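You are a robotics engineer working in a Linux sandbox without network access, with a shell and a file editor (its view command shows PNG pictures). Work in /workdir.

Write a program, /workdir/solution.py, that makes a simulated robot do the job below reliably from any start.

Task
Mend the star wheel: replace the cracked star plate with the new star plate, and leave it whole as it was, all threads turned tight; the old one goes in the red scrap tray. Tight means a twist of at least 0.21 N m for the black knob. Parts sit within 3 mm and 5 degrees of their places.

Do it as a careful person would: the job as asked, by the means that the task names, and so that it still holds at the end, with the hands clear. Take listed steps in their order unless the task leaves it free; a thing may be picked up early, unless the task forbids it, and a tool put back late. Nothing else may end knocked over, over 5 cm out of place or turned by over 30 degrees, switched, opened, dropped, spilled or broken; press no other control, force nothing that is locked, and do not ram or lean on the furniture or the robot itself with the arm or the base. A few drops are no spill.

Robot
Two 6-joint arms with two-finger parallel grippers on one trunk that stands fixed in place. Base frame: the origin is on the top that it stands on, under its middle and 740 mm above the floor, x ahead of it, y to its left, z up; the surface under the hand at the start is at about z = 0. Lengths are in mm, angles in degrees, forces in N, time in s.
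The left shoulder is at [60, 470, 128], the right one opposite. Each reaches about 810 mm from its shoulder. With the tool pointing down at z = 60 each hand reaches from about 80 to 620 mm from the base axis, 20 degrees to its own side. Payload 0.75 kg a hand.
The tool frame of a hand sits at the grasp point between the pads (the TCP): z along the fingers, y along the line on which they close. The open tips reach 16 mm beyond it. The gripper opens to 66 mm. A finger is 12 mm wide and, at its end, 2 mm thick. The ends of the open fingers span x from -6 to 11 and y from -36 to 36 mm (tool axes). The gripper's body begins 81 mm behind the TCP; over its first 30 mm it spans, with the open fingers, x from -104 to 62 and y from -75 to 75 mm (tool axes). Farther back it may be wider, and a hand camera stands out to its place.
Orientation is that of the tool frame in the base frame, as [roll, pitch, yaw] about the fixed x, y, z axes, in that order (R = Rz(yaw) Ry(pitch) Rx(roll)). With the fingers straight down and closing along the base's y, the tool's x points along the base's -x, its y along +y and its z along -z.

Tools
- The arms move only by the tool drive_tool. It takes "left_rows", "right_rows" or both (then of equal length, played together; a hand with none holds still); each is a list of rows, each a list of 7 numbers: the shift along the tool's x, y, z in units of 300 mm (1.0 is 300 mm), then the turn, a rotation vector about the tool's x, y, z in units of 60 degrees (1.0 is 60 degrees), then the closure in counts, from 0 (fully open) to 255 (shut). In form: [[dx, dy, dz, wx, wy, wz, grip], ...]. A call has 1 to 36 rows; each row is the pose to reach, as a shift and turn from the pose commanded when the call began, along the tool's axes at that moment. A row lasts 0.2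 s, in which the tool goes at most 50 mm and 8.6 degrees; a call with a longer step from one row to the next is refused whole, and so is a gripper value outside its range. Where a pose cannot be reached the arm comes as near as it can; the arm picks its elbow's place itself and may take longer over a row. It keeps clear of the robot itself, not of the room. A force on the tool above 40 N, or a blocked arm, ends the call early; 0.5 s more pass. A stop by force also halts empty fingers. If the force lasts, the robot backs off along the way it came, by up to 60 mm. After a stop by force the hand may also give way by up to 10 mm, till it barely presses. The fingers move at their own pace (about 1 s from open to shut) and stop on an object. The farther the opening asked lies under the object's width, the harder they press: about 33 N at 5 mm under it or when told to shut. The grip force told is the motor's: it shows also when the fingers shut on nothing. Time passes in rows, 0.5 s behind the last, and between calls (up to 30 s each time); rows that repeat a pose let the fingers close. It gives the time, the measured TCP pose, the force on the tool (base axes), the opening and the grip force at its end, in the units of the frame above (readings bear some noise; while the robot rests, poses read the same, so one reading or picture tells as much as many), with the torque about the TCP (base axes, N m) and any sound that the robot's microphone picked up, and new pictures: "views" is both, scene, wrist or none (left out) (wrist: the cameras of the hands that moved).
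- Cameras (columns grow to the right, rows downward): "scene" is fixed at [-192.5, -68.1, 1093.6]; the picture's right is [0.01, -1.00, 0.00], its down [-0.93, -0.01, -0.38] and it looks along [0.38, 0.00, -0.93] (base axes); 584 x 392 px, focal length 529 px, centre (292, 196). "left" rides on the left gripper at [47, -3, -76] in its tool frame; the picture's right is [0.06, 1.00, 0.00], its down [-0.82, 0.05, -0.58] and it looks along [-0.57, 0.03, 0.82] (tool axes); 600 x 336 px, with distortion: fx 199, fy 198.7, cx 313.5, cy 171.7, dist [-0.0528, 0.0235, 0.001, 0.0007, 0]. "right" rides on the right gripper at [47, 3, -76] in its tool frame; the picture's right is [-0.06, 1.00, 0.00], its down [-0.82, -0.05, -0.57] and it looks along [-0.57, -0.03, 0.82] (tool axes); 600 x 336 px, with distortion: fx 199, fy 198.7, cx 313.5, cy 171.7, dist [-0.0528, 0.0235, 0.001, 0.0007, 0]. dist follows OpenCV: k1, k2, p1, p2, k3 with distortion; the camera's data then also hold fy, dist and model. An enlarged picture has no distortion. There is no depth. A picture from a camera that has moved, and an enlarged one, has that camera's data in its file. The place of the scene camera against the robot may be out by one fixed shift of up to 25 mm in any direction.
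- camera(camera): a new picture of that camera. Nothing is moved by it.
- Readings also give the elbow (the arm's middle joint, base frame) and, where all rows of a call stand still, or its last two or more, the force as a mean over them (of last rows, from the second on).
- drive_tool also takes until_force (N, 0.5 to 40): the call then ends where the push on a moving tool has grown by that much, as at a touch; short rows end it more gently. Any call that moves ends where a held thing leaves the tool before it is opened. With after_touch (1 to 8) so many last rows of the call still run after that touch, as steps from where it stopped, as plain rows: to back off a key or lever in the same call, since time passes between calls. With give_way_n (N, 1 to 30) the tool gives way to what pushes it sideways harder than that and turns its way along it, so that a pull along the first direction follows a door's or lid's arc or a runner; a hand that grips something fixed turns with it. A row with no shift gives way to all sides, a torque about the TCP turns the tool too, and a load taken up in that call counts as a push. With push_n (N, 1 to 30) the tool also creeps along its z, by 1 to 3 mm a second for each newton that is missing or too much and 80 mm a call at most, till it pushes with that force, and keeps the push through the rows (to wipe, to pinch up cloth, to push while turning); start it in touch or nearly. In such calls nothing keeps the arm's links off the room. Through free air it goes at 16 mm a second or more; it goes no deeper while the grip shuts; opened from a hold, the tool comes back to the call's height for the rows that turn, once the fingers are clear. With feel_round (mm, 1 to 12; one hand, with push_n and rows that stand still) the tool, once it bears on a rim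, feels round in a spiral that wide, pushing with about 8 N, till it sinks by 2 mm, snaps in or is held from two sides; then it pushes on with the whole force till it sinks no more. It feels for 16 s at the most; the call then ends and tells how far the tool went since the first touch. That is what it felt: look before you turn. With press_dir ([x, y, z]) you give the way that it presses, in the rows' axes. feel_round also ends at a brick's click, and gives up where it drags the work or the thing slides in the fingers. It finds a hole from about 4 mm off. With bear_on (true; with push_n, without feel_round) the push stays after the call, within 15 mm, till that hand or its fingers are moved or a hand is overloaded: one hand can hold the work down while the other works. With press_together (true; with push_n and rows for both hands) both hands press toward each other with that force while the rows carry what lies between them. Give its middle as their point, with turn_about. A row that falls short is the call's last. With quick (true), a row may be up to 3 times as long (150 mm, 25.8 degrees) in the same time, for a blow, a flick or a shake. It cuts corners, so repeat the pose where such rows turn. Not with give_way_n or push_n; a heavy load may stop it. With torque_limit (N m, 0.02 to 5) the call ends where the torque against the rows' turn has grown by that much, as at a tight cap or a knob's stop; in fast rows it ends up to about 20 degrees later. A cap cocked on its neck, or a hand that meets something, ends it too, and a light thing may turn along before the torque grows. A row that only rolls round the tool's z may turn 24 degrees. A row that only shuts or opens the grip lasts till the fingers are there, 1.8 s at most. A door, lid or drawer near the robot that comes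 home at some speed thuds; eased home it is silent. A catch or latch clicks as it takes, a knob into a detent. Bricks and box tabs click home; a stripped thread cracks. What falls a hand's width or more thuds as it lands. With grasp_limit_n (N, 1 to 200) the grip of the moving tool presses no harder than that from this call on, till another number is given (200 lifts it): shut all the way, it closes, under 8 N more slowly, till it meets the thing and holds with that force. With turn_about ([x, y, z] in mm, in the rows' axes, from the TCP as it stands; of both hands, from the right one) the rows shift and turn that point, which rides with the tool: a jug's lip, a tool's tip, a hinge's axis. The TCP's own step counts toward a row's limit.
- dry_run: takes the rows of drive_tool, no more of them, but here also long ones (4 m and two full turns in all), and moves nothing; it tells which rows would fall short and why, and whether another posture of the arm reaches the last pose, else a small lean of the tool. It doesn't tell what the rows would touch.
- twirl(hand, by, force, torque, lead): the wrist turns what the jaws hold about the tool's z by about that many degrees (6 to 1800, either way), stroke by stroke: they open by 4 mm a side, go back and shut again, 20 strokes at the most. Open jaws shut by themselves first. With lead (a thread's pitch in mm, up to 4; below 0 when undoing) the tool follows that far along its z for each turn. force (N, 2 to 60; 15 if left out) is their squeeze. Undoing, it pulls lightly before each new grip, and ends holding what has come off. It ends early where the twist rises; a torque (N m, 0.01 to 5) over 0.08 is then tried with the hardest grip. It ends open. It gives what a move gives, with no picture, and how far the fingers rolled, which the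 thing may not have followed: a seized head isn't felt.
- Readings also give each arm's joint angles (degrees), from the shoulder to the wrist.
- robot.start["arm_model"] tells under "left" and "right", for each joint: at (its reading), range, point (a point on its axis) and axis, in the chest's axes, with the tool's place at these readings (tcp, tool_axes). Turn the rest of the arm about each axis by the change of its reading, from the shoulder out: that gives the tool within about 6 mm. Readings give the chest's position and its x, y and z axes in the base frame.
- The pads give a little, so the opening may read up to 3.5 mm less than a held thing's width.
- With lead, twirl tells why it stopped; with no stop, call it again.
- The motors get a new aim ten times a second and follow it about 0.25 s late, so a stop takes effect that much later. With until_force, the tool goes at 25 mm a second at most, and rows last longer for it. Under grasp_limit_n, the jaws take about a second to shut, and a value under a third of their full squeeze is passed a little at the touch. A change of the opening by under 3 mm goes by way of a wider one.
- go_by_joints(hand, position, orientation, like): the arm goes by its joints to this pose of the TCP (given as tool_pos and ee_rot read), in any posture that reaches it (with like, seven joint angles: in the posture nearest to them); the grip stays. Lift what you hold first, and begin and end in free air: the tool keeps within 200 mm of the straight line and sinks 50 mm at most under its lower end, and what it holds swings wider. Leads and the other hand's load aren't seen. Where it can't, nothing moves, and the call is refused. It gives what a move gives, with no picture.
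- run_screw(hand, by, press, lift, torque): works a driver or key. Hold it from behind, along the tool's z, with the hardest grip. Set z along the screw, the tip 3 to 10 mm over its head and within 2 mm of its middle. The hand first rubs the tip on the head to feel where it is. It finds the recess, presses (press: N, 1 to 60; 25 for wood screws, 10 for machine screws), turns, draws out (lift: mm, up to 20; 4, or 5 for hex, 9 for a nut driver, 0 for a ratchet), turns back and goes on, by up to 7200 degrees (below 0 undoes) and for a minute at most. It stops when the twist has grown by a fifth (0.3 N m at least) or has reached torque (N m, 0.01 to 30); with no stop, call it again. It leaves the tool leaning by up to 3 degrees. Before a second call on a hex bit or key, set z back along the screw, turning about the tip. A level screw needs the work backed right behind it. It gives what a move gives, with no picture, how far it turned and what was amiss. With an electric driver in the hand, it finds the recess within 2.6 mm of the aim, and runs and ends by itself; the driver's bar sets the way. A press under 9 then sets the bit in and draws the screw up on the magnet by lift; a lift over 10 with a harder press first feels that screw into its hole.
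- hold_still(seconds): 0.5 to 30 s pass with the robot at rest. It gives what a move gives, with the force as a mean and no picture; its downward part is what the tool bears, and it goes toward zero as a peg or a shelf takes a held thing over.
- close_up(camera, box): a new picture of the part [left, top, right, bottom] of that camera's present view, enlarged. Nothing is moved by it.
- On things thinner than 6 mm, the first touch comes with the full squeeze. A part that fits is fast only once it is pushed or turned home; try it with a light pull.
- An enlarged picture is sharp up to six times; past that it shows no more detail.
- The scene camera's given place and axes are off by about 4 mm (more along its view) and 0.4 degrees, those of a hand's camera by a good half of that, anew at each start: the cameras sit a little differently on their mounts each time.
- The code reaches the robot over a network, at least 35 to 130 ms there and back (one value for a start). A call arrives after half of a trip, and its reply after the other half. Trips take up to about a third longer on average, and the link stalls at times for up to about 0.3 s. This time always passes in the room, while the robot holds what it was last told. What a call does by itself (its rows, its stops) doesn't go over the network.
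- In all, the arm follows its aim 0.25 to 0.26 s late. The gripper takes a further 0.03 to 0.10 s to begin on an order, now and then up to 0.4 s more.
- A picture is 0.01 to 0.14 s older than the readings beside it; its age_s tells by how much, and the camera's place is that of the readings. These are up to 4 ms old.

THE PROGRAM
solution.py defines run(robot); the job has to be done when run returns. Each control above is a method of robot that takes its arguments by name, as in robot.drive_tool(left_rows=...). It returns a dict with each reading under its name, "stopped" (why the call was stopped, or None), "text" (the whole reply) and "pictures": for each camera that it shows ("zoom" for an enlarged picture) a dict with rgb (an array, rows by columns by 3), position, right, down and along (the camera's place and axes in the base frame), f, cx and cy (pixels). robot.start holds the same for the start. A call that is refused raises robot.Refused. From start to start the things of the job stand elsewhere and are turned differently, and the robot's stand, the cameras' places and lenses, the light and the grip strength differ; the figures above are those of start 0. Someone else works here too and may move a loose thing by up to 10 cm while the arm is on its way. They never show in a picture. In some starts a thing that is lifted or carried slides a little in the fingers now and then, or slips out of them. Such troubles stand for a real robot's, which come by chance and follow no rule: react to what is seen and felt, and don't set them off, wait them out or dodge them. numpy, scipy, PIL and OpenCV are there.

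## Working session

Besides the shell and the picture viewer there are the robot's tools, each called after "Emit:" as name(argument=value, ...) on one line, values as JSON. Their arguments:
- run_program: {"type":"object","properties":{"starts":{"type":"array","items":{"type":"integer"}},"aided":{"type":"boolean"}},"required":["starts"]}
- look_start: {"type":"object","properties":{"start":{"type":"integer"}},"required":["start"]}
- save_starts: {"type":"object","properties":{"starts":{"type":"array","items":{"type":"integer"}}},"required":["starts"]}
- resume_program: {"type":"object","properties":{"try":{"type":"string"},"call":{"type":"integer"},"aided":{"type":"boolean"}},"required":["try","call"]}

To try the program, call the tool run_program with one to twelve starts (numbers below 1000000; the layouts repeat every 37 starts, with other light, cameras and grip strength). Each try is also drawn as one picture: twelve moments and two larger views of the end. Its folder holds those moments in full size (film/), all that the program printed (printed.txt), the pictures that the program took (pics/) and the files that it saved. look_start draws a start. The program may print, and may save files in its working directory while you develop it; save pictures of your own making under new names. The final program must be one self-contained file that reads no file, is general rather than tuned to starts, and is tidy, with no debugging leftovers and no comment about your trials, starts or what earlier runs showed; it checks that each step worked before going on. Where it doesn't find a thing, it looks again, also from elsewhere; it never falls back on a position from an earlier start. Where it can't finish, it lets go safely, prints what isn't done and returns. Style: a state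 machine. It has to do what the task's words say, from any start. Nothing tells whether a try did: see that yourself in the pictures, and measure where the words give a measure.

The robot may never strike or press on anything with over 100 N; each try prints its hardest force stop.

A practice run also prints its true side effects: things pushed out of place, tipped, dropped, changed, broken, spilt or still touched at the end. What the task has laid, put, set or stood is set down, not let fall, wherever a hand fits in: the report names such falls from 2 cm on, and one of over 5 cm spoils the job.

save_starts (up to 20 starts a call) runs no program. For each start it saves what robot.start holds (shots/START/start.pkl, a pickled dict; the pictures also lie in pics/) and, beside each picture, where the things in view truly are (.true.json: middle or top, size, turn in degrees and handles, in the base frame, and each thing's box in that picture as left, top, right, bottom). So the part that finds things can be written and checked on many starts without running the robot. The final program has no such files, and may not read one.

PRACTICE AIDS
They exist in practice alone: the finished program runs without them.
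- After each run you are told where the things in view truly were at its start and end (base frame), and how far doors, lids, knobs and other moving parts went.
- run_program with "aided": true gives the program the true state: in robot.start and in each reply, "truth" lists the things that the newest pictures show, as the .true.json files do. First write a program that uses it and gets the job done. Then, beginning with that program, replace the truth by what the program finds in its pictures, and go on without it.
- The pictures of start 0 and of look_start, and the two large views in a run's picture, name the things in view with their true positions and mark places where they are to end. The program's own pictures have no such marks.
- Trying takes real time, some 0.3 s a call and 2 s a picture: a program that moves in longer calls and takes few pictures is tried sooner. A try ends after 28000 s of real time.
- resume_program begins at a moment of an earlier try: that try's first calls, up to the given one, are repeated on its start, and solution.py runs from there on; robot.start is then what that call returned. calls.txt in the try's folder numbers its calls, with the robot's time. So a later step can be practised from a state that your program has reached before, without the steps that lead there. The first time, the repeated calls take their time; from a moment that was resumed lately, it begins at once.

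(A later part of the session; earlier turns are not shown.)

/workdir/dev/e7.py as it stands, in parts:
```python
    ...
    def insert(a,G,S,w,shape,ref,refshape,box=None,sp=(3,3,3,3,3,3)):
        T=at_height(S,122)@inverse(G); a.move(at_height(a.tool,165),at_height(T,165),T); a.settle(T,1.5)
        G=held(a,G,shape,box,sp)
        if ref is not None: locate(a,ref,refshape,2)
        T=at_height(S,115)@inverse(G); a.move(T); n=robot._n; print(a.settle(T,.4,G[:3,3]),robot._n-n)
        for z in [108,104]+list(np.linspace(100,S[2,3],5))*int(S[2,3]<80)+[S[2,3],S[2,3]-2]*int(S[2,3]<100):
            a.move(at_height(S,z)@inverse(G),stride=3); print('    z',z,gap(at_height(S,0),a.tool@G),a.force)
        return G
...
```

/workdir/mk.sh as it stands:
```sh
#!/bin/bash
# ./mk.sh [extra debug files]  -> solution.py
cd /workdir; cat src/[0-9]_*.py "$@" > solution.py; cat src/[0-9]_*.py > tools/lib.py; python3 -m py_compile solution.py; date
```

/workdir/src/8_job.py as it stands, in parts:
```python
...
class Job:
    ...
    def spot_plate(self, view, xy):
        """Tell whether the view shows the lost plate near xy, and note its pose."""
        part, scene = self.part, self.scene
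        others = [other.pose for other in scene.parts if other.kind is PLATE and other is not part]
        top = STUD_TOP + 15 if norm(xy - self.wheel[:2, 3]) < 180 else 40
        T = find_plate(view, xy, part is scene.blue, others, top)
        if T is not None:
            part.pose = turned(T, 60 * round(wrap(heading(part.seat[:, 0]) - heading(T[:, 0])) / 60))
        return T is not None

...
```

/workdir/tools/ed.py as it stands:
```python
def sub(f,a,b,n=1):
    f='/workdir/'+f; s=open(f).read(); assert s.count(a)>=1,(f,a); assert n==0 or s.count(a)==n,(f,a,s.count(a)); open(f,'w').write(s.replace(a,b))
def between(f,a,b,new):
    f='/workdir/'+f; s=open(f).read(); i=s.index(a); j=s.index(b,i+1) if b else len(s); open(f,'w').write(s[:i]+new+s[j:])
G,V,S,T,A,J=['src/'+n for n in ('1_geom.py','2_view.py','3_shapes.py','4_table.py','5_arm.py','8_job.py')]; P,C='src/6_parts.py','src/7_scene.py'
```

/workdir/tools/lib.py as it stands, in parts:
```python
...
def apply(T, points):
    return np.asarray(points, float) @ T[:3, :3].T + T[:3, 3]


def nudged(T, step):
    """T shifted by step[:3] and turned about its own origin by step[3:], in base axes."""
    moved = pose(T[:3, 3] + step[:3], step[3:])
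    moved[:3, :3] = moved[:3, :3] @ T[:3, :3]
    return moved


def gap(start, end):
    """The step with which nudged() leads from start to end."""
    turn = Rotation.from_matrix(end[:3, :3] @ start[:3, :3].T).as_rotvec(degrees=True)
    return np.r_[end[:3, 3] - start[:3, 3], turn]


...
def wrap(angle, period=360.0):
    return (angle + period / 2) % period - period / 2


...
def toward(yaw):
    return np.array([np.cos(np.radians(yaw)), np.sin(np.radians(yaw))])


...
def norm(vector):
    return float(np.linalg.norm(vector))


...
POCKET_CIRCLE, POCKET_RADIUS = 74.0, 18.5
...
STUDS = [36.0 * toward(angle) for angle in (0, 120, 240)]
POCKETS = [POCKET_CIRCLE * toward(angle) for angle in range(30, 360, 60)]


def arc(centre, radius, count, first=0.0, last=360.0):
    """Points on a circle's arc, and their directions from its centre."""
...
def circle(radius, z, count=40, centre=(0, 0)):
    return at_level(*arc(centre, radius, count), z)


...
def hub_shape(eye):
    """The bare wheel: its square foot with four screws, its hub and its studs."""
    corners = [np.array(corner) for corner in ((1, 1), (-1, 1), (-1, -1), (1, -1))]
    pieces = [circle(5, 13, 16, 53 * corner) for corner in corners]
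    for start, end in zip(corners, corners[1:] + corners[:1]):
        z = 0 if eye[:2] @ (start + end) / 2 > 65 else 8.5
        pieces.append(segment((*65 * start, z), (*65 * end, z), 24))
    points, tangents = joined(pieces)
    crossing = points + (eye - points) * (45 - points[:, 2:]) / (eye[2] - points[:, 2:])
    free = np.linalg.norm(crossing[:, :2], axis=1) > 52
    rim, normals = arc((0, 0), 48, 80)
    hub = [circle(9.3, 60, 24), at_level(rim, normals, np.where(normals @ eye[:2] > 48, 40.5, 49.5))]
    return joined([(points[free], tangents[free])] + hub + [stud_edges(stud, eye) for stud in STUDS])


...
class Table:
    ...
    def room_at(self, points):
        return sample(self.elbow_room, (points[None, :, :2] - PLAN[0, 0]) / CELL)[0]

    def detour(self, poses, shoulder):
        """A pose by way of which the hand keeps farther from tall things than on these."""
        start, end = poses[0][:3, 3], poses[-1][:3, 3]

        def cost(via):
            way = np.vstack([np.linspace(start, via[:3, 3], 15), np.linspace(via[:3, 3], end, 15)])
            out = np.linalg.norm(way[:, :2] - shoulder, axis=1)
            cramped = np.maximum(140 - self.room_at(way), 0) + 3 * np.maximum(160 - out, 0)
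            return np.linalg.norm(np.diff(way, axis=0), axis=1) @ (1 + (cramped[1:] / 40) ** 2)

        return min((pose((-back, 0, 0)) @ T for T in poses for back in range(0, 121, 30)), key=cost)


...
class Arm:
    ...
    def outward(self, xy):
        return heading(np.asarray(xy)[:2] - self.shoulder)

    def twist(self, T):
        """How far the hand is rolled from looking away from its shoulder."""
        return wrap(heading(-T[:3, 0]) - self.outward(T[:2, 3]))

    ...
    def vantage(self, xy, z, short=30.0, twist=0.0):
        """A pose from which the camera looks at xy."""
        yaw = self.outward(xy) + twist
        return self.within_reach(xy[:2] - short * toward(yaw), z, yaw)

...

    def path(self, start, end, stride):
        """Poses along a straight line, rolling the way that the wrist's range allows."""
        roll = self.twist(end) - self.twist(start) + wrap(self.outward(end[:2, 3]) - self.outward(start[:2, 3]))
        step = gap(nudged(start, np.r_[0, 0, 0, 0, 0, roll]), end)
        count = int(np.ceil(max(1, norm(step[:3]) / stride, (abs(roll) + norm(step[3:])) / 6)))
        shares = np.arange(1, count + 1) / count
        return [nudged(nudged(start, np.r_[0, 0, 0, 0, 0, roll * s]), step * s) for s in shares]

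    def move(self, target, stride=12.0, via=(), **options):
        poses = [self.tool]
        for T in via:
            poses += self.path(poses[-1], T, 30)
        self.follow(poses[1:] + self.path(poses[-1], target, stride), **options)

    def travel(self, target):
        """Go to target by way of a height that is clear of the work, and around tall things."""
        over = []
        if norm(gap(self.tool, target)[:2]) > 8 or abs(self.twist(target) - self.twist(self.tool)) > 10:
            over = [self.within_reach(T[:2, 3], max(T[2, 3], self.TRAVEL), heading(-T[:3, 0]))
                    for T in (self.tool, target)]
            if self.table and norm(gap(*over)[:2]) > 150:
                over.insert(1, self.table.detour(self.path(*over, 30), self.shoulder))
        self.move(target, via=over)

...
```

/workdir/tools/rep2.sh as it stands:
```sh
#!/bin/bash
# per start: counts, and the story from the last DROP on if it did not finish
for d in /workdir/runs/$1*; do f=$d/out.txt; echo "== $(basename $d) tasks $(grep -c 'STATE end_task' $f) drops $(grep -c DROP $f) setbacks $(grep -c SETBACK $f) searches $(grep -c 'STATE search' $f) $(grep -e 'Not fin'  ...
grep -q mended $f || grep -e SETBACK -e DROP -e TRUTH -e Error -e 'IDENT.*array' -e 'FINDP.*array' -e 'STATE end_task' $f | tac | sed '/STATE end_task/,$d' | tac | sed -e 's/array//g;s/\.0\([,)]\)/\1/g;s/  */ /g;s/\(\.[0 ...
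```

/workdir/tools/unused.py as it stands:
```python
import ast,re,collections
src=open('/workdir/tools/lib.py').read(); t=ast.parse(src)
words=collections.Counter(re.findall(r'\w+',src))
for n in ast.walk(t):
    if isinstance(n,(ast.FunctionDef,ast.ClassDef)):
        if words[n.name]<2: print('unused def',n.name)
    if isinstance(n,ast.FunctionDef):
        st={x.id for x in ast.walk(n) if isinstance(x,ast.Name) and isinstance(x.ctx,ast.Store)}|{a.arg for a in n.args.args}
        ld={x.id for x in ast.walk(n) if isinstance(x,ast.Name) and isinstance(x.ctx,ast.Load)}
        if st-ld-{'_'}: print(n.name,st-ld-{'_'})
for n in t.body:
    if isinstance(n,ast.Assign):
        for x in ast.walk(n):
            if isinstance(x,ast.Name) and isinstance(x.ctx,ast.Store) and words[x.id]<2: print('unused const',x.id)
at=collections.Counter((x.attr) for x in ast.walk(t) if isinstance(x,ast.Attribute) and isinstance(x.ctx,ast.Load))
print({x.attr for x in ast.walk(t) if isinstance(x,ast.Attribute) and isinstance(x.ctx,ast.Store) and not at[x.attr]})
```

Emit:
run_program(starts=[74,75,76,77,78,79,81,82,83,85,89,46], aided=true)

```text
start 74: the program ran to its end; ended at 1332 s after 933 calls; force stops 0; side effects: none; picture: runs/031_start74/film.png
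truly, at the start (base frame, mm): new star plate middle [247.0, 314.0, 29.0], turned -41.0 degrees; blue star plate middle [175.0, 50.0, 97.0], turned -90.0 degrees; black knob middle [211.0, 50.0, 113.0], turned -90.0 degrees; black knob middle [157.0, 81.0, 113.0], turned -90.0 degrees; black knob middle [157.0, 19.0, 113.0], turned -90.0 degrees; cracked star plate middle [175.0, 50.0, 55.0], turned -90.0 degrees; red scrap tray top [205.0, -240.0, 4.0], turned 180.0 degrees; plate stand middle [247.0, 314.0, 12.0], turned -61.0 degrees; star wheel leaflet middle [495.0, 7.0, 133.0], turned -91.0 degrees; red scrap tray middle [205.0, -240.0, 14.0], turned -90.0 degrees; paper towel roll middle [535.0, 580.0, 115.0], turned -90.0 degrees
truly, at the end (base frame, mm): new star plate middle [174.0, 50.0, 55.0], turned -90.0 degrees; blue star plate middle [174.0, 50.0, 97.0], turned -90.0 degrees; black knob middle [211.0, 50.0, 113.0], turned -29.0 degrees; black knob middle [157.0, 81.0, 113.0], turned 2.0 degrees; black knob middle [157.0, 19.0, 113.0], turned -7.0 degrees; cracked star plate middle [208.0, -240.0, 9.0], turned -90.0 degrees; red scrap tray top [205.0, -240.0, 4.0], turned 180.0 degrees; plate stand middle [247.0, 314.0, 12.0], turned -61.0 degrees; red scrap tray middle [205.0, -240.0, 14.0], turned -90.0 degrees; masking tape middle [535.0, -450.0, 13.0], turned -90.0 degrees

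start 75: the program ran to its end; ended at 1355 s after 942 calls; force stops 0; side effects: none; picture: runs/031_start75/film.png
truly, at the start (base frame, mm): new star plate middle [226.0, 215.0, 29.0], turned -92.0 degrees; blue star plate middle [175.0, 50.0, 97.0], turned -90.0 degrees; black knob middle [211.0, 50.0, 113.0], turned -90.0 degrees; black knob middle [157.0, 81.0, 113.0], turned -90.0 degrees; black knob middle [157.0, 19.0, 113.0], turned -90.0 degrees; cracked star plate middle [175.0, 50.0, 55.0], turned -90.0 degrees; red scrap tray top [205.0, -240.0, 4.0], turned 180.0 degrees; star wheel leaflet middle [483.0, 72.0, 133.0], turned -84.0 degrees; plate stand middle [226.0, 215.0, 12.0], turned -112.0 degrees; red scrap tray middle [205.0, -240.0, 14.0], turned -90.0 degrees
truly, at the end (base frame, mm): new star plate middle [176.0, 50.0, 55.0], turned -90.0 degrees; blue star plate middle [176.0, 50.0, 97.0], turned -90.0 degrees; spacer middle [211.0, 50.0, 76.0], turned -90.0 degrees; black knob middle [211.0, 50.0, 113.0], turned 1.0 degrees; black knob middle [157.0, 81.0, 113.0], turned -1.0 degrees; black knob middle [157.0, 19.0, 113.0], turned 178.0 degrees; cracked star plate middle [204.0, -239.0, 9.0], turned -91.0 degrees; red scrap tray top [205.0, -240.0, 4.0], turned 180.0 degrees; red scrap tray middle [205.0, -240.0, 14.0], turned -90.0 degrees; masking tape middle [535.0, -450.0, 13.0], turned -90.0 degrees; plate stand middle [226.0, 215.0, 12.0], turned -112.0 degrees

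start 76: the program ran to its end; ended at 1288 s after 934 calls; force stops 0; side effects: none; picture: runs/031_start76/film.png
truly, at the start (base frame, mm): new star plate middle [141.0, 220.0, 29.0], turned -88.0 degrees; blue star plate middle [175.0, 50.0, 97.0], turned -90.0 degrees; black knob middle [211.0, 50.0, 113.0], turned -90.0 degrees; black knob middle [157.0, 81.0, 113.0], turned -90.0 degrees; black knob middle [157.0, 19.0, 113.0], turned -90.0 degrees; cracked star plate middle [175.0, 50.0, 55.0], turned -90.0 degrees; red scrap tray top [205.0, -240.0, 4.0], turned 180.0 degrees; star wheel leaflet middle [454.0, -41.0, 133.0], turned -86.0 degrees; plate stand middle [141.0, 220.0, 12.0], turned -108.0 degrees; red scrap tray middle [205.0, -240.0, 14.0], turned -90.0 degrees
truly, at the end (base frame, mm): new star plate middle [176.0, 49.0, 55.0], turned -90.0 degrees; blue star plate middle [175.0, 51.0, 97.0], turned -90.0 degrees; black knob middle [211.0, 50.0, 113.0], turned -30.0 degrees; black knob middle [157.0, 81.0, 113.0], turned -53.0 degrees; black knob middle [157.0, 19.0, 113.0], turned 3.0 degrees; cracked star plate middle [206.0, -236.0, 9.0], turned -149.0 degrees; red scrap tray top [205.0, -240.0, 4.0], turned 180.0 degrees; masking tape middle [535.0, -450.0, 13.0], turned -90.0 degrees; red scrap tray middle [205.0, -240.0, 14.0], turned -90.0 degrees; plate stand middle [141.0, 220.0, 12.0], turned -108.0 degrees

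start 77: the program ran to its end; ended at 1286 s after 952 calls; force stops 0; side effects: none; picture: runs/031_start77/film.png
truly, at the start (base frame, mm): new star plate middle [236.0, 200.0, 29.0], turned -107.0 degrees; blue star plate middle [175.0, 50.0, 97.0], turned -90.0 degrees; black knob middle [211.0, 50.0, 113.0], turned -90.0 degrees; black knob middle [157.0, 81.0, 113.0], turned -90.0 degrees; black knob middle [157.0, 19.0, 113.0], turned -90.0 degrees; cracked star plate middle [175.0, 50.0, 55.0], turned -90.0 degrees; red scrap tray top [205.0, -240.0, 4.0], turned 180.0 degrees; star wheel leaflet middle [498.0, 137.0, 133.0], turned -93.0 degrees; plate stand middle [236.0, 200.0, 12.0], turned -127.0 degrees; red scrap tray middle [205.0, -240.0, 14.0], turned -90.0 degrees; paper towel roll middle [535.0, 580.0, 115.0], turned -90.0 degrees
truly, at the end (base frame, mm): new star plate middle [175.0, 49.0, 55.0], turned -90.0 degrees; blue star plate middle [175.0, 50.0, 97.0], turned -90.0 degrees; black knob middle [211.0, 50.0, 113.0], turned -26.0 degrees; black knob middle [157.0, 81.0, 113.0], turned -1.0 degrees; black knob middle [157.0, 19.0, 113.0], turned 134.0 degrees; cracked star plate middle [206.0, -239.0, 9.0], turned -149.0 degrees; red scrap tray top [205.0, -240.0, 4.0], turned 180.0 degrees; paper towel roll middle [535.0, 580.0, 115.0], turned -90.0 degrees; red scrap tray middle [205.0, -240.0, 14.0], turned -90.0 degrees; masking tape middle [535.0, -450.0, 13.0], turned -90.0 degrees; plate stand middle [236.0, 200.0, 12.0], turned -127.0 degrees; star wheel leaflet middle [498.0, 137.0, 133.0], turned -93.0 degrees

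start 78: the program ran to its end; ended at 1307 s after 940 calls; force stops 0; side effects: none; picture: runs/031_start78/film.png
truly, at the start (base frame, mm): new star plate middle [205.0, 241.0, 29.0], turned -47.0 degrees; blue star plate middle [175.0, 50.0, 97.0], turned -90.0 degrees; spacer middle [157.0, 81.0, 76.0], turned -90.0 degrees; spacer middle [157.0, 19.0, 76.0], turned -90.0 degrees; black knob middle [211.0, 50.0, 113.0], turned -90.0 degrees; black knob middle [157.0, 81.0, 113.0], turned -90.0 degrees; black knob middle [157.0, 19.0, 113.0], turned -90.0 degrees; cracked star plate middle [175.0, 50.0, 55.0], turned -90.0 degrees; red scrap tray top [205.0, -240.0, 4.0], turned 180.0 degrees; star wheel leaflet middle [481.0, -47.0, 133.0], turned -91.0 degrees; plate stand middle [205.0, 241.0, 12.0], turned -67.0 degrees; red scrap tray middle [205.0, -240.0, 14.0], turned -90.0 degrees
truly, at the end (base frame, mm): new star plate middle [175.0, 51.0, 55.0], turned -90.0 degrees; blue star plate middle [174.0, 50.0, 97.0], turned -90.0 degrees; spacer middle [157.0, 81.0, 76.0], turned -92.0 degrees; spacer middle [157.0, 19.0, 76.0], turned -91.0 degrees; black knob middle [211.0, 50.0, 113.0], turned 10.0 degrees; black knob middle [157.0, 81.0, 113.0], turned -4.0 degrees; black knob middle [157.0, 19.0, 113.0], turned -11.0 degrees; cracked star plate middle [207.0, -239.0, 9.0], turned -150.0 degrees; red scrap tray top [205.0, -240.0, 4.0], turned 180.0 degrees; paper towel roll middle [535.0, 580.0, 115.0], turned -90.0 degrees; masking tape middle [535.0, -450.0, 13.0], turned -90.0 degrees; plate stand middle [205.0, 241.0, 12.0], turned -67.0 degrees; red scrap tray middle [205.0, -240.0, 14.0], turned -90.0 degrees

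start 79: the program ran to its end; ended at 1408 s after 993 calls; force stops 0; side effects: none; picture: runs/031_start79/film.png
truly, at the start (base frame, mm): new star plate middle [166.0, 215.0, 29.0], turned -95.0 degrees; blue star plate middle [175.0, 50.0, 97.0], turned -90.0 degrees; black knob middle [211.0, 50.0, 113.0], turned -90.0 degrees; black knob middle [157.0, 81.0, 113.0], turned -90.0 degrees; black knob middle [157.0, 19.0, 113.0], turned -90.0 degrees; cracked star plate middle [175.0, 50.0, 55.0], turned -90.0 degrees; red scrap tray top [205.0, -240.0, 4.0], turned 180.0 degrees; star wheel leaflet middle [488.0, 74.0, 133.0], turned -87.0 degrees; red scrap tray middle [205.0, -240.0, 14.0], turned -90.0 degrees; plate stand middle [166.0, 215.0, 12.0], turned -115.0 degrees
truly, at the end (base frame, mm): new star plate middle [175.0, 49.0, 55.0], turned -90.0 degrees; blue star plate middle [176.0, 50.0, 97.0], turned -90.0 degrees; black knob middle [211.0, 50.0, 113.0], turned -29.0 degrees; black knob middle [157.0, 81.0, 113.0], turned -2.0 degrees; black knob middle [157.0, 19.0, 113.0], turned -18.0 degrees; cracked star plate middle [204.0, -237.0, 9.0], turned -90.0 degrees; red scrap tray top [205.0, -240.0, 4.0], turned 180.0 degrees; paper towel roll middle [535.0, 580.0, 115.0], turned -90.0 degrees; masking tape middle [535.0, -450.0, 13.0], turned -90.0 degrees; red scrap tray middle [205.0, -240.0, 14.0], turned -90.0 degrees; plate stand middle [166.0, 215.0, 12.0], turned -115.0 degrees

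start 81: the program ran to its end; ended at 1562 s after 1112 calls; force stops 0; side effects: none; picture: runs/031_start81/film.png
truly, at the start (base frame, mm): new star plate middle [109.0, 277.0, 29.0], turned -83.0 degrees; blue star plate middle [175.0, 50.0, 97.0], turned -90.0 degrees; black knob middle [211.0, 50.0, 113.0], turned -90.0 degrees; black knob middle [157.0, 81.0, 113.0], turned -90.0 degrees; black knob middle [157.0, 19.0, 113.0], turned -90.0 degrees; cracked star plate middle [175.0, 50.0, 55.0], turned -90.0 degrees; red scrap tray top [205.0, -240.0, 4.0], turned 180.0 degrees; star wheel leaflet middle [425.0, 113.0, 133.0], turned -83.0 degrees; paper towel roll middle [535.0, 580.0, 115.0], turned -90.0 degrees; red scrap tray middle [205.0, -240.0, 14.0], turned -90.0 degrees; plate stand middle [109.0, 277.0, 12.0], turned -103.0 degrees
truly, at the end (base frame, mm): new star plate middle [175.0, 49.0, 55.0], turned 30.0 degrees; blue star plate middle [176.0, 50.0, 97.0], turned -90.0 degrees; black knob middle [211.0, 50.0, 113.0], turned -6.0 degrees; black knob middle [157.0, 81.0, 113.0], turned -140.0 degrees; black knob middle [157.0, 19.0, 113.0], turned -6.0 degrees; cracked star plate middle [208.0, -243.0, 9.0], turned -90.0 degrees; red scrap tray top [205.0, -240.0, 4.0], turned 180.0 degrees; paper towel roll middle [535.0, 580.0, 115.0], turned -90.0 degrees; red scrap tray middle [205.0, -240.0, 14.0], turned -90.0 degrees; plate stand middle [109.0, 277.0, 12.0], turned -103.0 degrees; masking tape middle [535.0, -450.0, 13.0], turned -90.0 degrees; star wheel leaflet middle [425.0, 113.0, 133.0], turned -83.0 degrees

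start 82: the program ran to its end; ended at 1265 s after 942 calls; force stops 0; side effects: none; picture: runs/031_start82/film.png
truly, at the start (base frame, mm): new star plate middle [225.0, 303.0, 29.0], turned -49.0 degrees; blue star plate middle [175.0, 50.0, 97.0], turned -90.0 degrees; spacer middle [211.0, 50.0, 76.0], turned -90.0 degrees; spacer middle [157.0, 81.0, 76.0], turned -90.0 degrees; spacer middle [157.0, 19.0, 76.0], turned -90.0 degrees; black knob middle [211.0, 50.0, 113.0], turned -90.0 degrees; black knob middle [157.0, 81.0, 113.0], turned -90.0 degrees; black knob middle [157.0, 19.0, 113.0], turned -90.0 degrees; cracked star plate middle [175.0, 50.0, 55.0], turned -90.0 degrees; red scrap tray top [205.0, -240.0, 4.0], turned 180.0 degrees; star wheel leaflet middle [469.0, 102.0, 133.0], turned -87.0 degrees; plate stand middle [225.0, 303.0, 12.0], turned -69.0 degrees; red scrap tray middle [205.0, -240.0, 14.0], turned -90.0 degrees; paper towel roll middle [535.0, 580.0, 115.0], turned -90.0 degrees
truly, at the end (base frame, mm): new star plate middle [176.0, 49.0, 55.0], turned -90.0 degrees; blue star plate middle [175.0, 49.0, 97.0], turned -90.0 degrees; spacer middle [211.0, 49.0, 76.0], turned 6.0 degrees; spacer middle [157.0, 81.0, 76.0], turned -85.0 degrees; spacer middle [157.0, 19.0, 76.0], turned -90.0 degrees; black knob middle [211.0, 50.0, 113.0], turned 6.0 degrees; black knob middle [157.0, 81.0, 113.0], turned -8.0 degrees; black knob middle [157.0, 19.0, 113.0], turned -6.0 degrees; cracked star plate middle [207.0, -241.0, 9.0], turned -90.0 degrees; red scrap tray top [205.0, -240.0, 4.0], turned 180.0 degrees; plate stand middle [225.0, 303.0, 12.0], turned -69.0 degrees; paper towel roll middle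 [535.0, 580.0, 115.0], turned -90.0 degrees; red scrap tray middle [205.0, -240.0, 14.0], turned -90.0 degrees; masking tape middle [535.0, -450.0, 13.0], turned -90.0 degrees; star wheel leaflet middle [469.0, 102.0, 133.0], turned -87.0 degrees

start 83: the program ran to its end; ended at 1306 s after 950 calls; force stops 0; side effects: none; picture: runs/031_start83/film.png
truly, at the start (base frame, mm): new star plate middle [190.0, 224.0, 29.0], turned -42.0 degrees; blue star plate middle [175.0, 50.0, 97.0], turned -90.0 degrees; black knob middle [211.0, 50.0, 113.0], turned -90.0 degrees; black knob middle [157.0, 81.0, 113.0], turned -90.0 degrees; black knob middle [157.0, 19.0, 113.0], turned -90.0 degrees; cracked star plate middle [175.0, 50.0, 55.0], turned -90.0 degrees; red scrap tray top [205.0, -240.0, 4.0], turned 180.0 degrees; star wheel leaflet middle [469.0, -1.0, 133.0], turned -99.0 degrees; plate stand middle [190.0, 224.0, 12.0], turned -62.0 degrees; red scrap tray middle [205.0, -240.0, 14.0], turned -90.0 degrees
truly, at the end (base frame, mm): new star plate middle [175.0, 49.0, 55.0], turned -90.0 degrees; blue star plate middle [176.0, 50.0, 97.0], turned -90.0 degrees; black knob middle [211.0, 50.0, 113.0], turned -106.0 degrees; black knob middle [157.0, 81.0, 113.0], turned -7.0 degrees; black knob middle [157.0, 19.0, 113.0], turned -10.0 degrees; cracked star plate middle [209.0, -239.0, 9.0], turned -91.0 degrees; red scrap tray top [205.0, -240.0, 4.0], turned 180.0 degrees; paper towel roll middle [535.0, 580.0, 115.0], turned -90.0 degrees; red scrap tray middle [205.0, -240.0, 14.0], turned -90.0 degrees; masking tape middle [535.0, -450.0, 13.0], turned -90.0 degrees; plate stand middle [190.0, 224.0, 12.0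], turned -62.0 degrees

start 85: the program ran to its end; ended at 1398 s after 1008 calls; force stops 0; side effects: none; picture: runs/031_start85/film.png
truly, at the start (base frame, mm): new star plate middle [121.0, 266.0, 29.0], turned -50.0 degrees; blue star plate middle [175.0, 50.0, 97.0], turned -90.0 degrees; black knob middle [211.0, 50.0, 113.0], turned -90.0 degrees; black knob middle [157.0, 81.0, 113.0], turned -90.0 degrees; black knob middle [157.0, 19.0, 113.0], turned -90.0 degrees; cracked star plate middle [175.0, 50.0, 55.0], turned -90.0 degrees; red scrap tray top [205.0, -240.0, 4.0], turned 180.0 degrees; star wheel leaflet middle [434.0, -8.0, 133.0], turned -93.0 degrees; plate stand middle [121.0, 266.0, 12.0], turned -70.0 degrees; red scrap tray middle [205.0, -240.0, 14.0], turned -90.0 degrees
truly, at the end (base frame, mm): new star plate middle [176.0, 49.0, 55.0], turned 30.0 degrees; blue star plate middle [175.0, 50.0, 97.0], turned -91.0 degrees; black knob middle [211.0, 50.0, 113.0], turned -2.0 degrees; black knob middle [157.0, 81.0, 113.0], turned -8.0 degrees; black knob middle [157.0, 19.0, 113.0], turned -10.0 degrees; cracked star plate middle [206.0, -237.0, 9.0], turned -150.0 degrees; red scrap tray top [205.0, -240.0, 4.0], turned 180.0 degrees; paper towel roll middle [535.0, 580.0, 115.0], turned -90.0 degrees; red scrap tray middle [205.0, -240.0, 14.0], turned -90.0 degrees; masking tape middle [535.0, -450.0, 13.0], turned -90.0 degrees; plate stand middle [121.0, 266.0, 12.0], turned -70.0 degrees

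start 89: the program ran to its end; ended at 1330 s after 951 calls; force stops 0; side effects: none; picture: runs/031_start89/film.png
truly, at the start (base frame, mm): new star plate middle [189.0, 272.0, 29.0], turned -96.0 degrees; blue star plate middle [125.0, 100.0, 97.0], turned -90.0 degrees; black knob middle [161.0, 100.0, 113.0], turned -90.0 degrees; black knob middle [107.0, 131.0, 113.0], turned -90.0 degrees; black knob middle [107.0, 69.0, 113.0], turned -90.0 degrees; cracked star plate middle [125.0, 100.0, 55.0], turned -90.0 degrees; red scrap tray top [155.0, -190.0, 4.0], turned -180.0 degrees; plate stand middle [189.0, 272.0, 12.0], turned -116.0 degrees; paper towel roll middle [485.0, 630.0, 115.0], turned -90.0 degrees; masking tape middle [485.0, -400.0, 13.0], turned -90.0 degrees; star wheel leaflet middle [447.0, 29.0, 133.0], turned -97.0 degrees; parts bin middle [445.0, -770.0, 63.0], turned -90.0 degrees; red scrap tray middle [155.0, -190.0, 14.0], turned -90.0 degrees
truly, at the end (base frame, mm): new star plate middle [125.0, 100.0, 55.0], turned 149.0 degrees; blue star plate middle [125.0, 101.0, 97.0], turned -90.0 degrees; black knob middle [161.0, 100.0, 113.0], turned -5.0 degrees; black knob middle [107.0, 131.0, 113.0], turned -128.0 degrees; black knob middle [107.0, 69.0, 113.0], turned -14.0 degrees; cracked star plate middle [158.0, -188.0, 9.0], turned -136.0 degrees; red scrap tray top [155.0, -190.0, 4.0], turned -180.0 degrees; paper towel roll middle [485.0, 630.0, 115.0], turned -90.0 degrees; plate stand middle [189.0, 272.0, 12.0], turned -116.0 degrees; masking tape middle [485.0, -400.0, 13.0], turned -90.0 degrees; red scrap tray middle [155.0, -190.0, 14.0], turned -90.0 degrees; parts bin middle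 [445.0, -770.0, 63.0], turned -90.0 degrees

start 46: the program ran to its end; ended at 1279 s after 941 calls; force stops 0; side effects: none; picture: runs/031_start46/film.png
truly, at the start (base frame, mm): new star plate middle [190.0, 224.0, 29.0], turned -42.0 degrees; blue star plate middle [175.0, 50.0, 97.0], turned -90.0 degrees; black knob middle [211.0, 50.0, 113.0], turned -90.0 degrees; black knob middle [157.0, 81.0, 113.0], turned -90.0 degrees; black knob middle [157.0, 19.0, 113.0], turned -90.0 degrees; cracked star plate middle [175.0, 50.0, 55.0], turned -90.0 degrees; red scrap tray top [205.0, -240.0, 4.0], turned 180.0 degrees; star wheel leaflet middle [469.0, -1.0, 133.0], turned -99.0 degrees; plate stand middle [190.0, 224.0, 12.0], turned -62.0 degrees; red scrap tray middle [205.0, -240.0, 14.0], turned -90.0 degrees
truly, at the end (base frame, mm): new star plate middle [176.0, 49.0, 55.0], turned -90.0 degrees; blue star plate middle [175.0, 50.0, 97.0], turned -90.0 degrees; black knob middle [211.0, 50.0, 113.0], turned -20.0 degrees; black knob middle [157.0, 81.0, 113.0], turned -7.0 degrees; black knob middle [157.0, 19.0, 113.0], turned -6.0 degrees; cracked star plate middle [208.0, -238.0, 9.0], turned -90.0 degrees; red scrap tray top [205.0, -240.0, 4.0], turned 180.0 degrees; paper towel roll middle [535.0, 580.0, 115.0], turned -90.0 degrees; red scrap tray middle [205.0, -240.0, 14.0], turned -90.0 degrees; masking tape middle [535.0, -450.0, 13.0], turned -90.0 degrees; plate stand middle [190.0, 224.0, 12.0], turned -62.0 degrees
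```

```bash
cd /workdir && cp -r src src_031 && tools/rep2.sh 031; python3 tools/tight.py 031 | cut -c1-200; grep -h SETBACK runs/031*/out.txt | cut -c1-150; cat tools/tight.py
```

```text
== 031_start46 tasks 17 drops 0 setbacks 0 searches 0 The star wheel is mended, and the cracked plate is in the sc
== 031_start74 tasks 17 drops 0 setbacks 0 searches 0 The star wheel is mended, and the cracked plate is in the sc
== 031_start75 tasks 17 drops 0 setbacks 0 searches 1 The star wheel is mended, and the cracked plate is in the sc
== 031_start76 tasks 17 drops 0 setbacks 0 searches 0 The star wheel is mended, and the cracked plate is in the sc
== 031_start77 tasks 17 drops 0 setbacks 0 searches 0 The star wheel is mended, and the cracked plate is in the sc
== 031_start78 tasks 17 drops 0 setbacks 0 searches 0 The star wheel is mended, and the cracked plate is in the sc
== 031_start79 tasks 17 drops 0 setbacks 1 searches 1 The star wheel is mended, and the cracked plate is in the sc
== 031_start81 tasks 17 drops 0 setbacks 5 searches 3 The star wheel is mended, and the cracked plate is in the sc
== 031_start82 tasks 17 drops 0 setbacks 0 searches 1 The star wheel is mended, and the cracked plate is in the sc
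== 031_start83 tasks 17 drops 0 setbacks 0 searches 0 The star wheel is mended, and the cracked plate is in the sc
== 031_start85 tasks 17 drops 0 setbacks 0 searches 1 The star wheel is mended, and the cracked plate is in the sc
== 031_start89 tasks 17 drops 0 setbacks 0 searches 1 The star wheel is mended, and the cracked plate is in the sc
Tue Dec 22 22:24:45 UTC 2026
46 2149deg z100.75 T[0.35, 0.45, 0.44] | 2142deg z100.51 T[0.36, 0.43, 0.49] | 2140deg z100.85 T[0.32, 0.44, 0.5]
74 2131deg z100.94 T[0.34, 0.39, 0.47] | 2131deg z100.75 T[0.4, 0.43, 0.5] | 2135deg z100.84 T[0.37, 0.42, 0.56]
75 2132deg z101.53 T[0.37, 0.4, 0.47] | 2132deg z101.48 T[0.32, 0.42, 0.43] | 2328deg z101.43 T[0.38, 0.45, 0.46]
76 2132deg z101.46 T[0.39, 0.44, 0.52] | 2180deg z101.16 T[0.34, 0.42, 0.43] | 2134deg z101.06 T[0.41, 0.43, 0.42]
77 2132deg z101.13 T[0.4, 0.43, 0.46] | 2138deg z100.87 T[0.35, 0.42, 0.45] | 2375deg z100.92 T[0.36, 0.47, 0.52]
78 2151deg z100.56 T[0.32, 0.39, 0.46] | 2135deg z100.93 T[0.33, 0.46, 0.49] | 2134deg z100.85 T[0.36, 0.39, 0.45]
79 2167deg z101.08 T[0.06, 0.38, 0.49] | 2134deg z101.38 T[0.36, 0.43, 0.48] | 2137deg z101.22 T[0.38, 0.44, 0.51]
81 2138deg z101.52 T[0.38, 0.43, 0.49] | 2127deg z101.96 T[0.37, 0.44, 0.43] | 2453deg z101.54 T[0.36, 0.42, 0.49]
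82 2135deg z101.28 T[0.4, 0.43, 0.48] | 2131deg z101.2 T[0.35, 0.43, 0.46] | 2133deg z101.07 T[0.34, 0.39, 0.46]
83 2214deg z100.67 T[0.41, 0.42, 0.53] | 2134deg z101.36 T[0.35, 0.38, 0.49] | 2131deg z101.39 T[0.39, 0.42, 0.52]
85 2145deg z100.91 T[0.39, 0.41, 0.48] | 2139deg z101.08 T[0.41, 0.43, 0.52] | 2142deg z100.87 T[0.38, 0.41, 0.49]
89 2138deg z101.09 T[0.38, 0.45, 0.42] | 2271deg z101.3 T[0.4, 0.42, 0.45] | 2136deg z100.95 T[0.38, 0.44, 0.52]
SETBACK 120 stopped in row 27 (left hand): the held thing left the tool; the commanded  ['lay', 'set_down', 'travel']
SETBACK 205 stopped in row 28 (left hand): the held thing left the tool; the commanded  ['lay', 'set_down', 'travel']
SETBACK 252 stopped in row 5 (left hand): the force on the tool changed by as much as w ['pick', 'move', 'follow']
SETBACK 869 the left hand cannot reach [142. 324. 165.] ['mount', 'travel', 'move']
SETBACK 875 the left hand cannot reach [141. 324. 165.] ['mount', 'travel', 'move']
SETBACK 880 the left hand cannot reach [141. 323. 165.] ['mount', 'travel', 'move']
import sys,re,glob
import numpy as np
for f in sorted(glob.glob(f'/workdir/runs/{sys.argv[1]}*/out.txt')):
    txt=open(f).read(); out=[]
    for seg in re.findall(r'STATE mount \d+ knob.*?STATE end_task',txt,re.S):
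        seg=seg[seg.rindex('STATE mount'):]
        R=[(float(m[1]),float(m[2]),float(m[3])) for m in re.finditer(r' \. \d+ .* tw (-?\d+) ln \S+ w (\S+) F \[.*?\] (\S+)',seg)]
        tot=sum(a[0]-b[0] for a,b in zip(R,R[1:]) if a[1]<33 and b[1]<33 and a[0]>b[0])
        held=[r for r in R if r[1]<33]
        z=re.findall(r'ring_shape .* -> \[(.*?)\]',seg)[-1].split()[2]
        out.append(f"{tot:.0f}deg z{z} T{[r[2] for r in held[-4:-1]]}")
    print(f.split('/')[-2][9:],' | '.join(out))
```

```bash
cd /workdir && awk '/ \. 85[0-9] /{f=1} f{print} / \. 925 /{exit}' runs/031_start81/out.txt | cut -c1-170 | head -120; awk '/ \. 24[0-9] /{f=1} f{print} / \. 258 /{exit}' runs/031_start81/out.txt | cut -c1-170
```

```text
      . 850 1197.9 l [213.9   48.96 123.34] tw -84 ln 0.2 w 27.7 F [-2.0, 2.6, -0.6] 0.43
      . 851 1198.7 l [213.8   49.05 123.36] tw -87 ln 0.1 w 27.7 F [-3.4, 4.3, -0.1] 0.49
      . 852 1199.7 l [213.8   49.07 123.33] tw -87 ln 0.2 w 27.7 F [-0.7, 0.5, 0.2] 0.37
      . 853 1200.7 l [213.98  48.76 123.25] tw -90 ln 0.1 w 41.7 F [0.8, -2.6, 1.2] 0.04
      . 854 1201.8 l [213.94  49.69 147.09] tw -93 ln 0.3 w 41.7 F [0.7, -0.8, -2.7] 0.02
    seek 233 sight_wheel shape 0.96 [ 0.45  0.09 -0.02 -0.17 -0.03 -0.03] -> [180.21  49.89  91.98] 0.2
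    seek 234 measure_knob ring_shape 1.0 [-0.92 -0.05 -0.48  0.01 -0.27  0.  ] -> [214.84  49.55 101.52] 0.3
STATE end_task 856 knob to the wheel  
STATE begin_task 856 knob to the wheel  
STATE take 856 knob to the wheel  
STATE pick 856 knob to the wheel  (array([373.63, 590.42,  10.23]), 0, 'hold', 0)
      . 857 1209.9 l [240.87 405.22 165.15] tw 63 ln 1.4 w 41.7 F [-2.9, 0.3, -2.7] -0.02
      . 858 1215.5 l [371.88 586.88  80.23] tw 129 ln 2.6 w 41.7 F [1.6, -0.1, 3.0] -0.03
    seek 235 sight_part knob_shape 1.0 [ 0.13  2.   -1.63 -0.1  -0.04  0.06] -> [373.71 592.39  -2.4 ] 0.3
      . 860 1216.7 l [373.5  591.4   38.45] tw 129 ln 1.3 w 41.7 F [1.1, 0.8, 2.1] 0.04
      . 861 1217.7 l [372.25 591.57  38.34] tw 129 ln 1.5 w 41.7 F [3.1, 0.3, -2.5] 0.04
      . 862 1218.6 l [373.55 594.37  47.63] tw 129 ln 0.2 w 41.7 F [3.2, 1.5, -2.1] 0.03
      . 863 1219.6 l [374.34 592.62  48.13] tw 129 ln 0.6 w 41.7 F [2.6, 2.1, -1.7] -0.04
    seek 236 sight_part knob_shape 1.0 [ 0.34  0.5   0.05 -0.04  0.02  0.01] -> [374.05 592.89  -2.35] 0.4
      . 865 1221.7 l [376.17 591.93  20.72] tw 129 ln 0.3 w 41.7 F [0.8, 0.4, 2.4] 0.01
      . 866 1222.6 l [373.93 593.27  17.75] tw 129 ln 0.5 w 41.7 F [-1.0, -1.2, 0.2] 0.07
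      . 867 1223.6 l [374.16 593.44  17.56] tw 129 ln 0.4 w 27.2 F [1.4, 1.4, 3.9] -0.02
STATE lift 867 knob to the wheel  
      . 868 1225.8 l [374.16 594.32  43.23] tw 129 ln 0.0 w 27.2 F [-0.5, 0.3, -3.2] 0.04
    seek 237 sight_load knob_shape 0.98 [ 0.04 -0.36  0.07 -0.34 -0.64 -0.  ] -> [ 0.32  0.09 19.99] 0.6
STATE mount 869 knob to the wheel  
SETBACK 869 the left hand cannot reach [142. 324. 165.] ['mount', 'travel', 'move']
STATE recover 869 knob to the wheel  
      . 870 1226.9 l [374.06 594.26  43.53] tw 129 ln 0.1 w 27.2 F [0.3, -0.2, -2.0] 0.02
      . 871 1227.7 l [372.28 593.67  43.39] tw 129 ln 0.6 w 27.2 F [0.1, -0.7, -3.1] -0.04
      . 872 1228.4 l [371.76 593.39  45.3 ] tw 129 ln 0.8 w 27.2 F [-0.2, -0.5, -3.6] -0.04
      . 873 1229.2 l [371.51 593.29  47.81] tw 129 ln 0.9 w 27.2 F [0.6, 0.0, -4.1] 0.0
STATE lift 873 knob to the wheel  
      . 874 1231.0 l [371.13 592.73  74.72] tw 129 ln 0.8 w 27.2 F [-0.3, -0.3, -3.3] 0.03
    seek 238 sight_load knob_shape 1.0 [-0.24  0.09  0.24 -0.22 -0.26 -0.  ] -> [ 0.08  0.18 20.23] 1.0
STATE mount 875 knob to the wheel  
SETBACK 875 the left hand cannot reach [141. 324. 165.] ['mount', 'travel', 'move']
STATE recover 875 knob to the wheel  
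      . 876 1232.2 l [370.92 592.75  75.23] tw 129 ln 0.8 w 27.2 F [1.7, 1.1, -1.4] -0.05
      . 877 1233.0 l [369.25 591.98  75.59] tw 129 ln 1.4 w 27.2 F [-0.7, 0.1, -2.6] 0.01
      . 878 1233.8 l [369.7  592.37  78.27] tw 129 ln 1.6 w 27.2 F [-0.5, -0.5, -3.3] 0.0
STATE lift 878 knob to the wheel  
      . 879 1235.6 l [370.76 591.93 105.93] tw 129 ln 1.4 w 27.2 F [1.1, -0.3, -3.0] 0.04
    seek 239 sight_load knob_shape 0.99 [ 0.63 -0.06 -0.36  0.25  1.03 -0.  ] -> [ 0.71  0.13 19.88] 0.6
STATE mount 880 knob to the wheel  
SETBACK 880 the left hand cannot reach [141. 323. 165.] ['mount', 'travel', 'move']
STATE recover 880 knob to the wheel  
      . 881 1236.7 l [370.46 591.66 106.33] tw 129 ln 1.5 w 27.2 F [1.5, 0.9, -0.5] -0.01
      . 882 1237.5 l [368.8  591.09 107.39] tw 129 ln 2.1 w 27.2 F [0.2, -0.6, -3.6] -0.02
      . 883 1238.2 l [369.07 591.01 108.87] tw 129 ln 2.1 w 27.2 F [-0.8, -0.5, -4.2] -0.02
STATE unload 883 knob to the wheel  
      . 884 1240.4 l [369.26 591.18 146.3 ] tw 129 ln 1.9 w 27.2 F [0.9, 0.3, -4.3] 0.01
      . 885 1242.4 l [376.51 588.22  67.2 ] tw 129 ln 0.1 w 27.2 F [0.6, 0.2, 1.9] 0.0
      . 886 1244.3 l [375.71 590.2   40.93] tw 129 ln 0.2 w 27.2 F [1.6, 0.4, 2.8] 0.01
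      . 887 1245.2 l [376.02 590.36  40.02] tw 129 ln 0.2 w 27.2 F [1.0, 0.9, 2.3] 0.01
      . 888 1245.9 l [376.13 590.62  38.7 ] tw 129 ln 0.2 w 27.2 F [1.3, -0.4, 2.7] 0.01
      . 889 1246.7 l [376.47 590.93  36.59] tw 129 ln 0.2 w 27.2 F [1.1, 1.0, 1.4] 0.0
      . 890 1247.4 l [375.45 590.59  34.15] tw 129 ln 0.1 w 27.2 F [0.3, 0.2, 2.1] 0.01
      . 891 1248.2 l [375.5  590.43  32.14] tw 129 ln 0.2 w 27.2 F [0.7, 1.1, 2.9] -0.02
      . 892 1248.9 l [375.9  590.59  31.02] tw 129 ln 0.2 w 27.2 F [0.4, -0.2, 2.3] -0.01
      . 893 1249.7 l [375.55 590.51  28.92] tw 129 ln 0.2 w 27.2 F [0.7, -0.3, 3.1] -0.02
      . 894 1250.5 l [376.06 590.46  27.9 ] tw 129 ln 0.2 w 27.2 F [0.9, 0.5, 1.8] -0.04
      . 895 1251.2 l [375.76 591.11  25.98] tw 129 ln 0.2 w 27.2 F [0.7, 1.4, 1.7] -0.01
      . 896 1252.0 l [375.8  591.35  24.79] tw 129 ln 0.2 w 27.2 F [1.8, 1.1, 1.5] 0.01
      . 897 1252.8 l [375.31 591.18  22.26] tw 129 ln 0.2 w 27.2 F [0.4, 0.1, 2.1] 0.0
      . 898 1253.5 l [375.83 591.2   20.53] tw 129 ln 0.1 w 27.2 F [0.8, 1.5, 2.3] 0.02
      . 899 1254.3 l [375.37 591.03  18.74] tw 129 ln 0.2 w 27.2 F [0.8, 0.2, 2.3] 0.02
      . 900 1255.0 l [375.38 591.1   17.82] tw 129 ln 0.2 w 27.2 F [0.6, 1.4, 2.1] -0.03
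      . 901 1255.8 l [375.46 591.07  17.4 ] tw 129 ln 0.2 w 27.2 F [-3.1, -0.1, 12.0] -0.02
      . 902 1256.8 l [375.56 591.17  17.5 ] tw 129 ln 0.2 w 27.2 F [-0.3, -0.1, 3.6] -0.02
      . 903 1257.7 l [375.64 591.05  17.49] tw 129 ln 0.2 w 42.0 F [0.3, -0.1, 0.4] -0.05
      . 904 1259.5 l [376.72 591.29  72.45] tw 130 ln 0.7 w 42.0 F [-0.7, 0.2, -3.9] 0.04
STATE search 904 knob to the wheel  
   TRUTH knob {(368.0, 586.0, 11.0): 0, (321.0, 558.0, 11.0): 0} last [376. 590.  11.]
      . 907 1260.8 l [377.22 591.33  74.26] tw 129 ln 0.6 w 66.0 F [-0.3, -0.6, -3.3] 0.04
      . 908 1266.8 l [356.56 580.8  304.54] tw 0 ln 0.1 w 66.0 F [-3.9, -1.4, -4.4] 0.05
    IDENT 241 [376. 590.   0.] (array([374.29, 591.53,   6.47]), 0) 1.1
STATE begin_task 910 knob to the wheel  
STATE take 910 knob to the wheel  
      . 911 1270.0 l [356.76 580.79 305.04] tw 0 ln 0.0 w 41.9 F [-1.8, -0.8, -2.3] -0.02
STATE pick 911 knob to the wheel  (array([374.29, 591.53,   6.47]), 0, 'hold', 0)
      . 912 1276.6 l [377.08 590.69  83.35] tw 129 ln 0.2 w 41.9 F [1.0, 1.4, 2.1] 0.02
    seek 242 sight_part knob_shape 1.0 [ 1.15 -0.78  1.89 -0.    0.05 -0.  ] -> [375.35 590.76  -2.64] 0.5
      . 914 1278.1 l [374.62 590.01  45.23] tw 129 ln 0.9 w 41.9 F [0.6, 1.5, 2.0] -0.05
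    seek 243 sight_part knob_shape 1.0 [ 0.71  0.21  0.29 -0.05  0.05  0.04] -> [376.06 590.97  -2.35] 0.5
      . 916 1280.0 l [376.74 591.01  20.13] tw 129 ln 0.7 w 41.9 F [0.7, 0.2, 2.0] 0.04
      . 917 1281.2 l [377.18 591.53  19.24] tw 129 ln 0.5 w 26.9 F [2.6, -0.1, 6.4] 0.0
STATE lift 917 knob to the wheel  
      . 918 1283.4 l [377.44 592.49  44.83] tw 129 ln 0.1 w 26.9 F [-1.4, -0.7, -4.0] 0.03
    seek 244 sight_load knob_shape 1.0 [ 0.64 -0.88 -0.08 -0.25  0.58  0.  ] -> [ 0.08  0.05 21.52] 0.6
STATE mount 919 knob to the wheel  
      . 920 1289.7 l [163.55  83.36 136.67] tw 157 ln 2.4 w 26.9 F [0.1, -0.9, 2.9] -0.01
      . 921 1290.6 l [160.12  82.75 137.79] tw 158 ln 1.7 w 26.9 F [1.3, -2.0, -1.5] -0.04
      . 922 1291.6 l [160.39  81.15 143.62] tw 158 ln 1.0 w 26.9 F [0.3, -0.8, -2.7] -0.03
    seek 245 sight_load knob_shape 0.93 [ 0.5  -0.02 -0.21  0.05  1.22 -0.  ] -> [ 0.58  0.03 21.31] 1.7
    seek 246 sight_wheel shape 0.9 [-0.86 -0.39  0.16  0.    0.12 -0.03] -> [178.9   49.41  92.16] 0.1
      . 925 1292.5 l [162.41  81.03 137.28] tw 158 ln 1.7 w 26.9 F [0.2, 0.5, 1.4] -0.03
      . 243 371.4 l [257.85 566.43 215.7 ] tw 0 ln 1.4 w 65.8 F [-2.8, -0.9, -1.6] -0.01
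STATE take 244 knob to the table  
      . 245 372.7 l [258.44 567.21 215.89] tw 0 ln 1.4 w 42.0 F [-2.7, -2.4, -2.4] -0.03
STATE pick 245 knob to the table  (array([126.64, 110.86,  11.17]), 1, 'hold', 36)
      . 246 380.5 l [112.79 190.35 165.34] tw -101 ln 1.3 w 42.0 F [-0.3, 3.8, -1.7] 0.0
      . 247 383.7 l [ 92.58 136.06  68.28] tw -126 ln 34.9 w 42.0 F [-0.4, -1.2, 1.7] 0.08
    seek 83 sight_part knob_shape 0.7 [-3.24 -7.35 -3.63  0.14  0.11 -0.11] -> [123.27 103.55  -3.46] 0.9
      . 249 385.2 l [107.91 116.72  31.04] tw -128 ln 35.0 w 42.0 F [0.2, 4.0, 1.2] 0.1
      . 250 386.1 l [105.67 114.44  34.67] tw -128 ln 35.2 w 42.0 F [0.5, -0.1, -4.4] -0.01
    seek 84 sight_part knob_shape 0.75 [ 0.94 -0.86 -2.49  0.03  0.07  0.  ] -> [124.21 102.7   -5.95] 1.0
      . 252 388.4 l [112.95 110.15  20.57] tw -128 ln 35.0 w 42.0 F [-0.8, 0.8, -1.0] -0.08
   !! 252 388.4 left [112.95 110.15  20.57] 42.0 ['stopped in row 5 (left hand): the force on the tool changed by as much as was asked; the commanded pose now li']
SETBACK 252 stopped in row 5 (left hand): the force on the tool changed by as much as w ['pick', 'move', 'follow']
STATE recover 252 knob to the table  
      . 253 389.3 l [112.89 110.25  20.47] tw -128 ln 34.9 w 42.0 F [0.8, 1.4, -1.2] -0.05
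      . 254 390.3 l [112.8  110.15  20.47] tw -128 ln 34.9 w 42.0 F [0.8, 2.7, 0.1] 0.0
      . 255 392.2 l [ 83.05 126.86  69.91] tw -124 ln 35.2 w 42.0 F [0.4, 0.3, -4.0] -0.08
STATE search 255 knob to the table  
   TRUTH knob {(271.0, 146.0, 14.0): 90, (321.0, 558.0, 11.0): 0} last [124.38 102.61   5.05]
      . 258 393.6 l [ 81.31 127.16  70.49] tw -124 ln 34.7 w 65.9 F [-0.5, -0.6, -3.7] -0.01
```

```bash
cd /workdir && cat > /tmp/e.py <<'E'
import sys; sys.path.insert(0,'/workdir/tools')
from ed import *
between(A,'    def path(self, start, end, stride):','    def move(self','''    def path(self, start, end, stride):
        """Poses along a straight line, on which the wrist turns evenly and so keeps within its range."""
        def roll(share):
            xy = (start + share * (end - start))[:2, 3]
            turn = share * (self.twist(end) - self.twist(start)) + wrap(self.outward(xy) - self.outward(start[:2, 3]))
            return np.r_[0, 0, 0, 0, 0, turn]

        step = gap(nudged(start, roll(1)), end)
        fastest = 20 * np.abs(np.diff([roll(share)[5] for share in np.linspace(0, 1, 21)])).max()
        count = int(np.ceil(max(1, norm(step[:3]) / stride, (fastest + norm(step[3:])) / 6)))
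        return [nudged(nudged(start, roll(share)), step * share) for share in np.arange(1, count + 1) / count]

''')
sub(A,'''                over.insert(1, self.table.detour(self.path(*over, 30), self.shoulder))''',
'''                vias = [self.vantage(T[:2, 3] - (back, 0), T[2, 3], 0, self.twist(T))
                        for T in self.path(*over, 30) for back in range(0, 121, 30)]
                over.insert(1, self.table.detour(*over, vias, self.shoulder))''')
between(T,'    def detour(self',None,'''    def detour(self, start, end, vias, shoulder):
        """Of the poses vias, that by way of which the hand best keeps off tall things and its own shoulder."""
        def cost(via):
            way = np.vstack([np.linspace(start, via, 15), np.linspace(via, end, 15)])[:, :3, 3]
            out = np.linalg.norm(way[:, :2] - shoulder, axis=1)
            cramped = np.maximum(140 - self.room_at(way), 0) + 3 * np.maximum(160 - out, 0)
            return np.linalg.norm(np.diff(way, axis=0), axis=1) @ (1 + (cramped[1:] / 40) ** 2)

        return min(vias, key=cost)


''')
sub(S,'''POCKETS = [POCKET_CIRCLE * toward(angle) for angle in range(30, 360, 60)]
''','''POCKETS = [POCKET_CIRCLE * toward(angle) for angle in range(30, 360, 60)]
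CORNERS = np.array([(1, 1), (-1, 1), (-1, -1), (1, -1)])
FOOT_SCREWS = 53.0 * CORNERS
''')
sub(S,'''    corners = [np.array(corner) for corner in ((1, 1), (-1, 1), (-1, -1), (1, -1))]
    pieces = [circle(5, 13, 16, 53 * corner) for corner in corners]
    for start, end in zip(corners, corners[1:] + corners[:1]):''','''    pieces = [circle(5, 13, 16, screw) for screw in FOOT_SCREWS]
    for start, end in zip(CORNERS, np.roll(CORNERS, -1, axis=0)):''')
sub(J,'''other is not part]

        def open_lead''','''other is not part]
        others += [apply(self.wheel, (*screw, 11)) for screw in FOOT_SCREWS]

        def open_lead''')
E
python3 /tmp/e.py && ./mk.sh dev/dbg2.py dev/drop.py && awk 'length>120' src/* ; python3 tools/unused.py
```

```text
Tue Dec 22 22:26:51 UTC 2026
ring_shape {'eye'}
holes_shape {'eye'}
unused def __str__
set()
```

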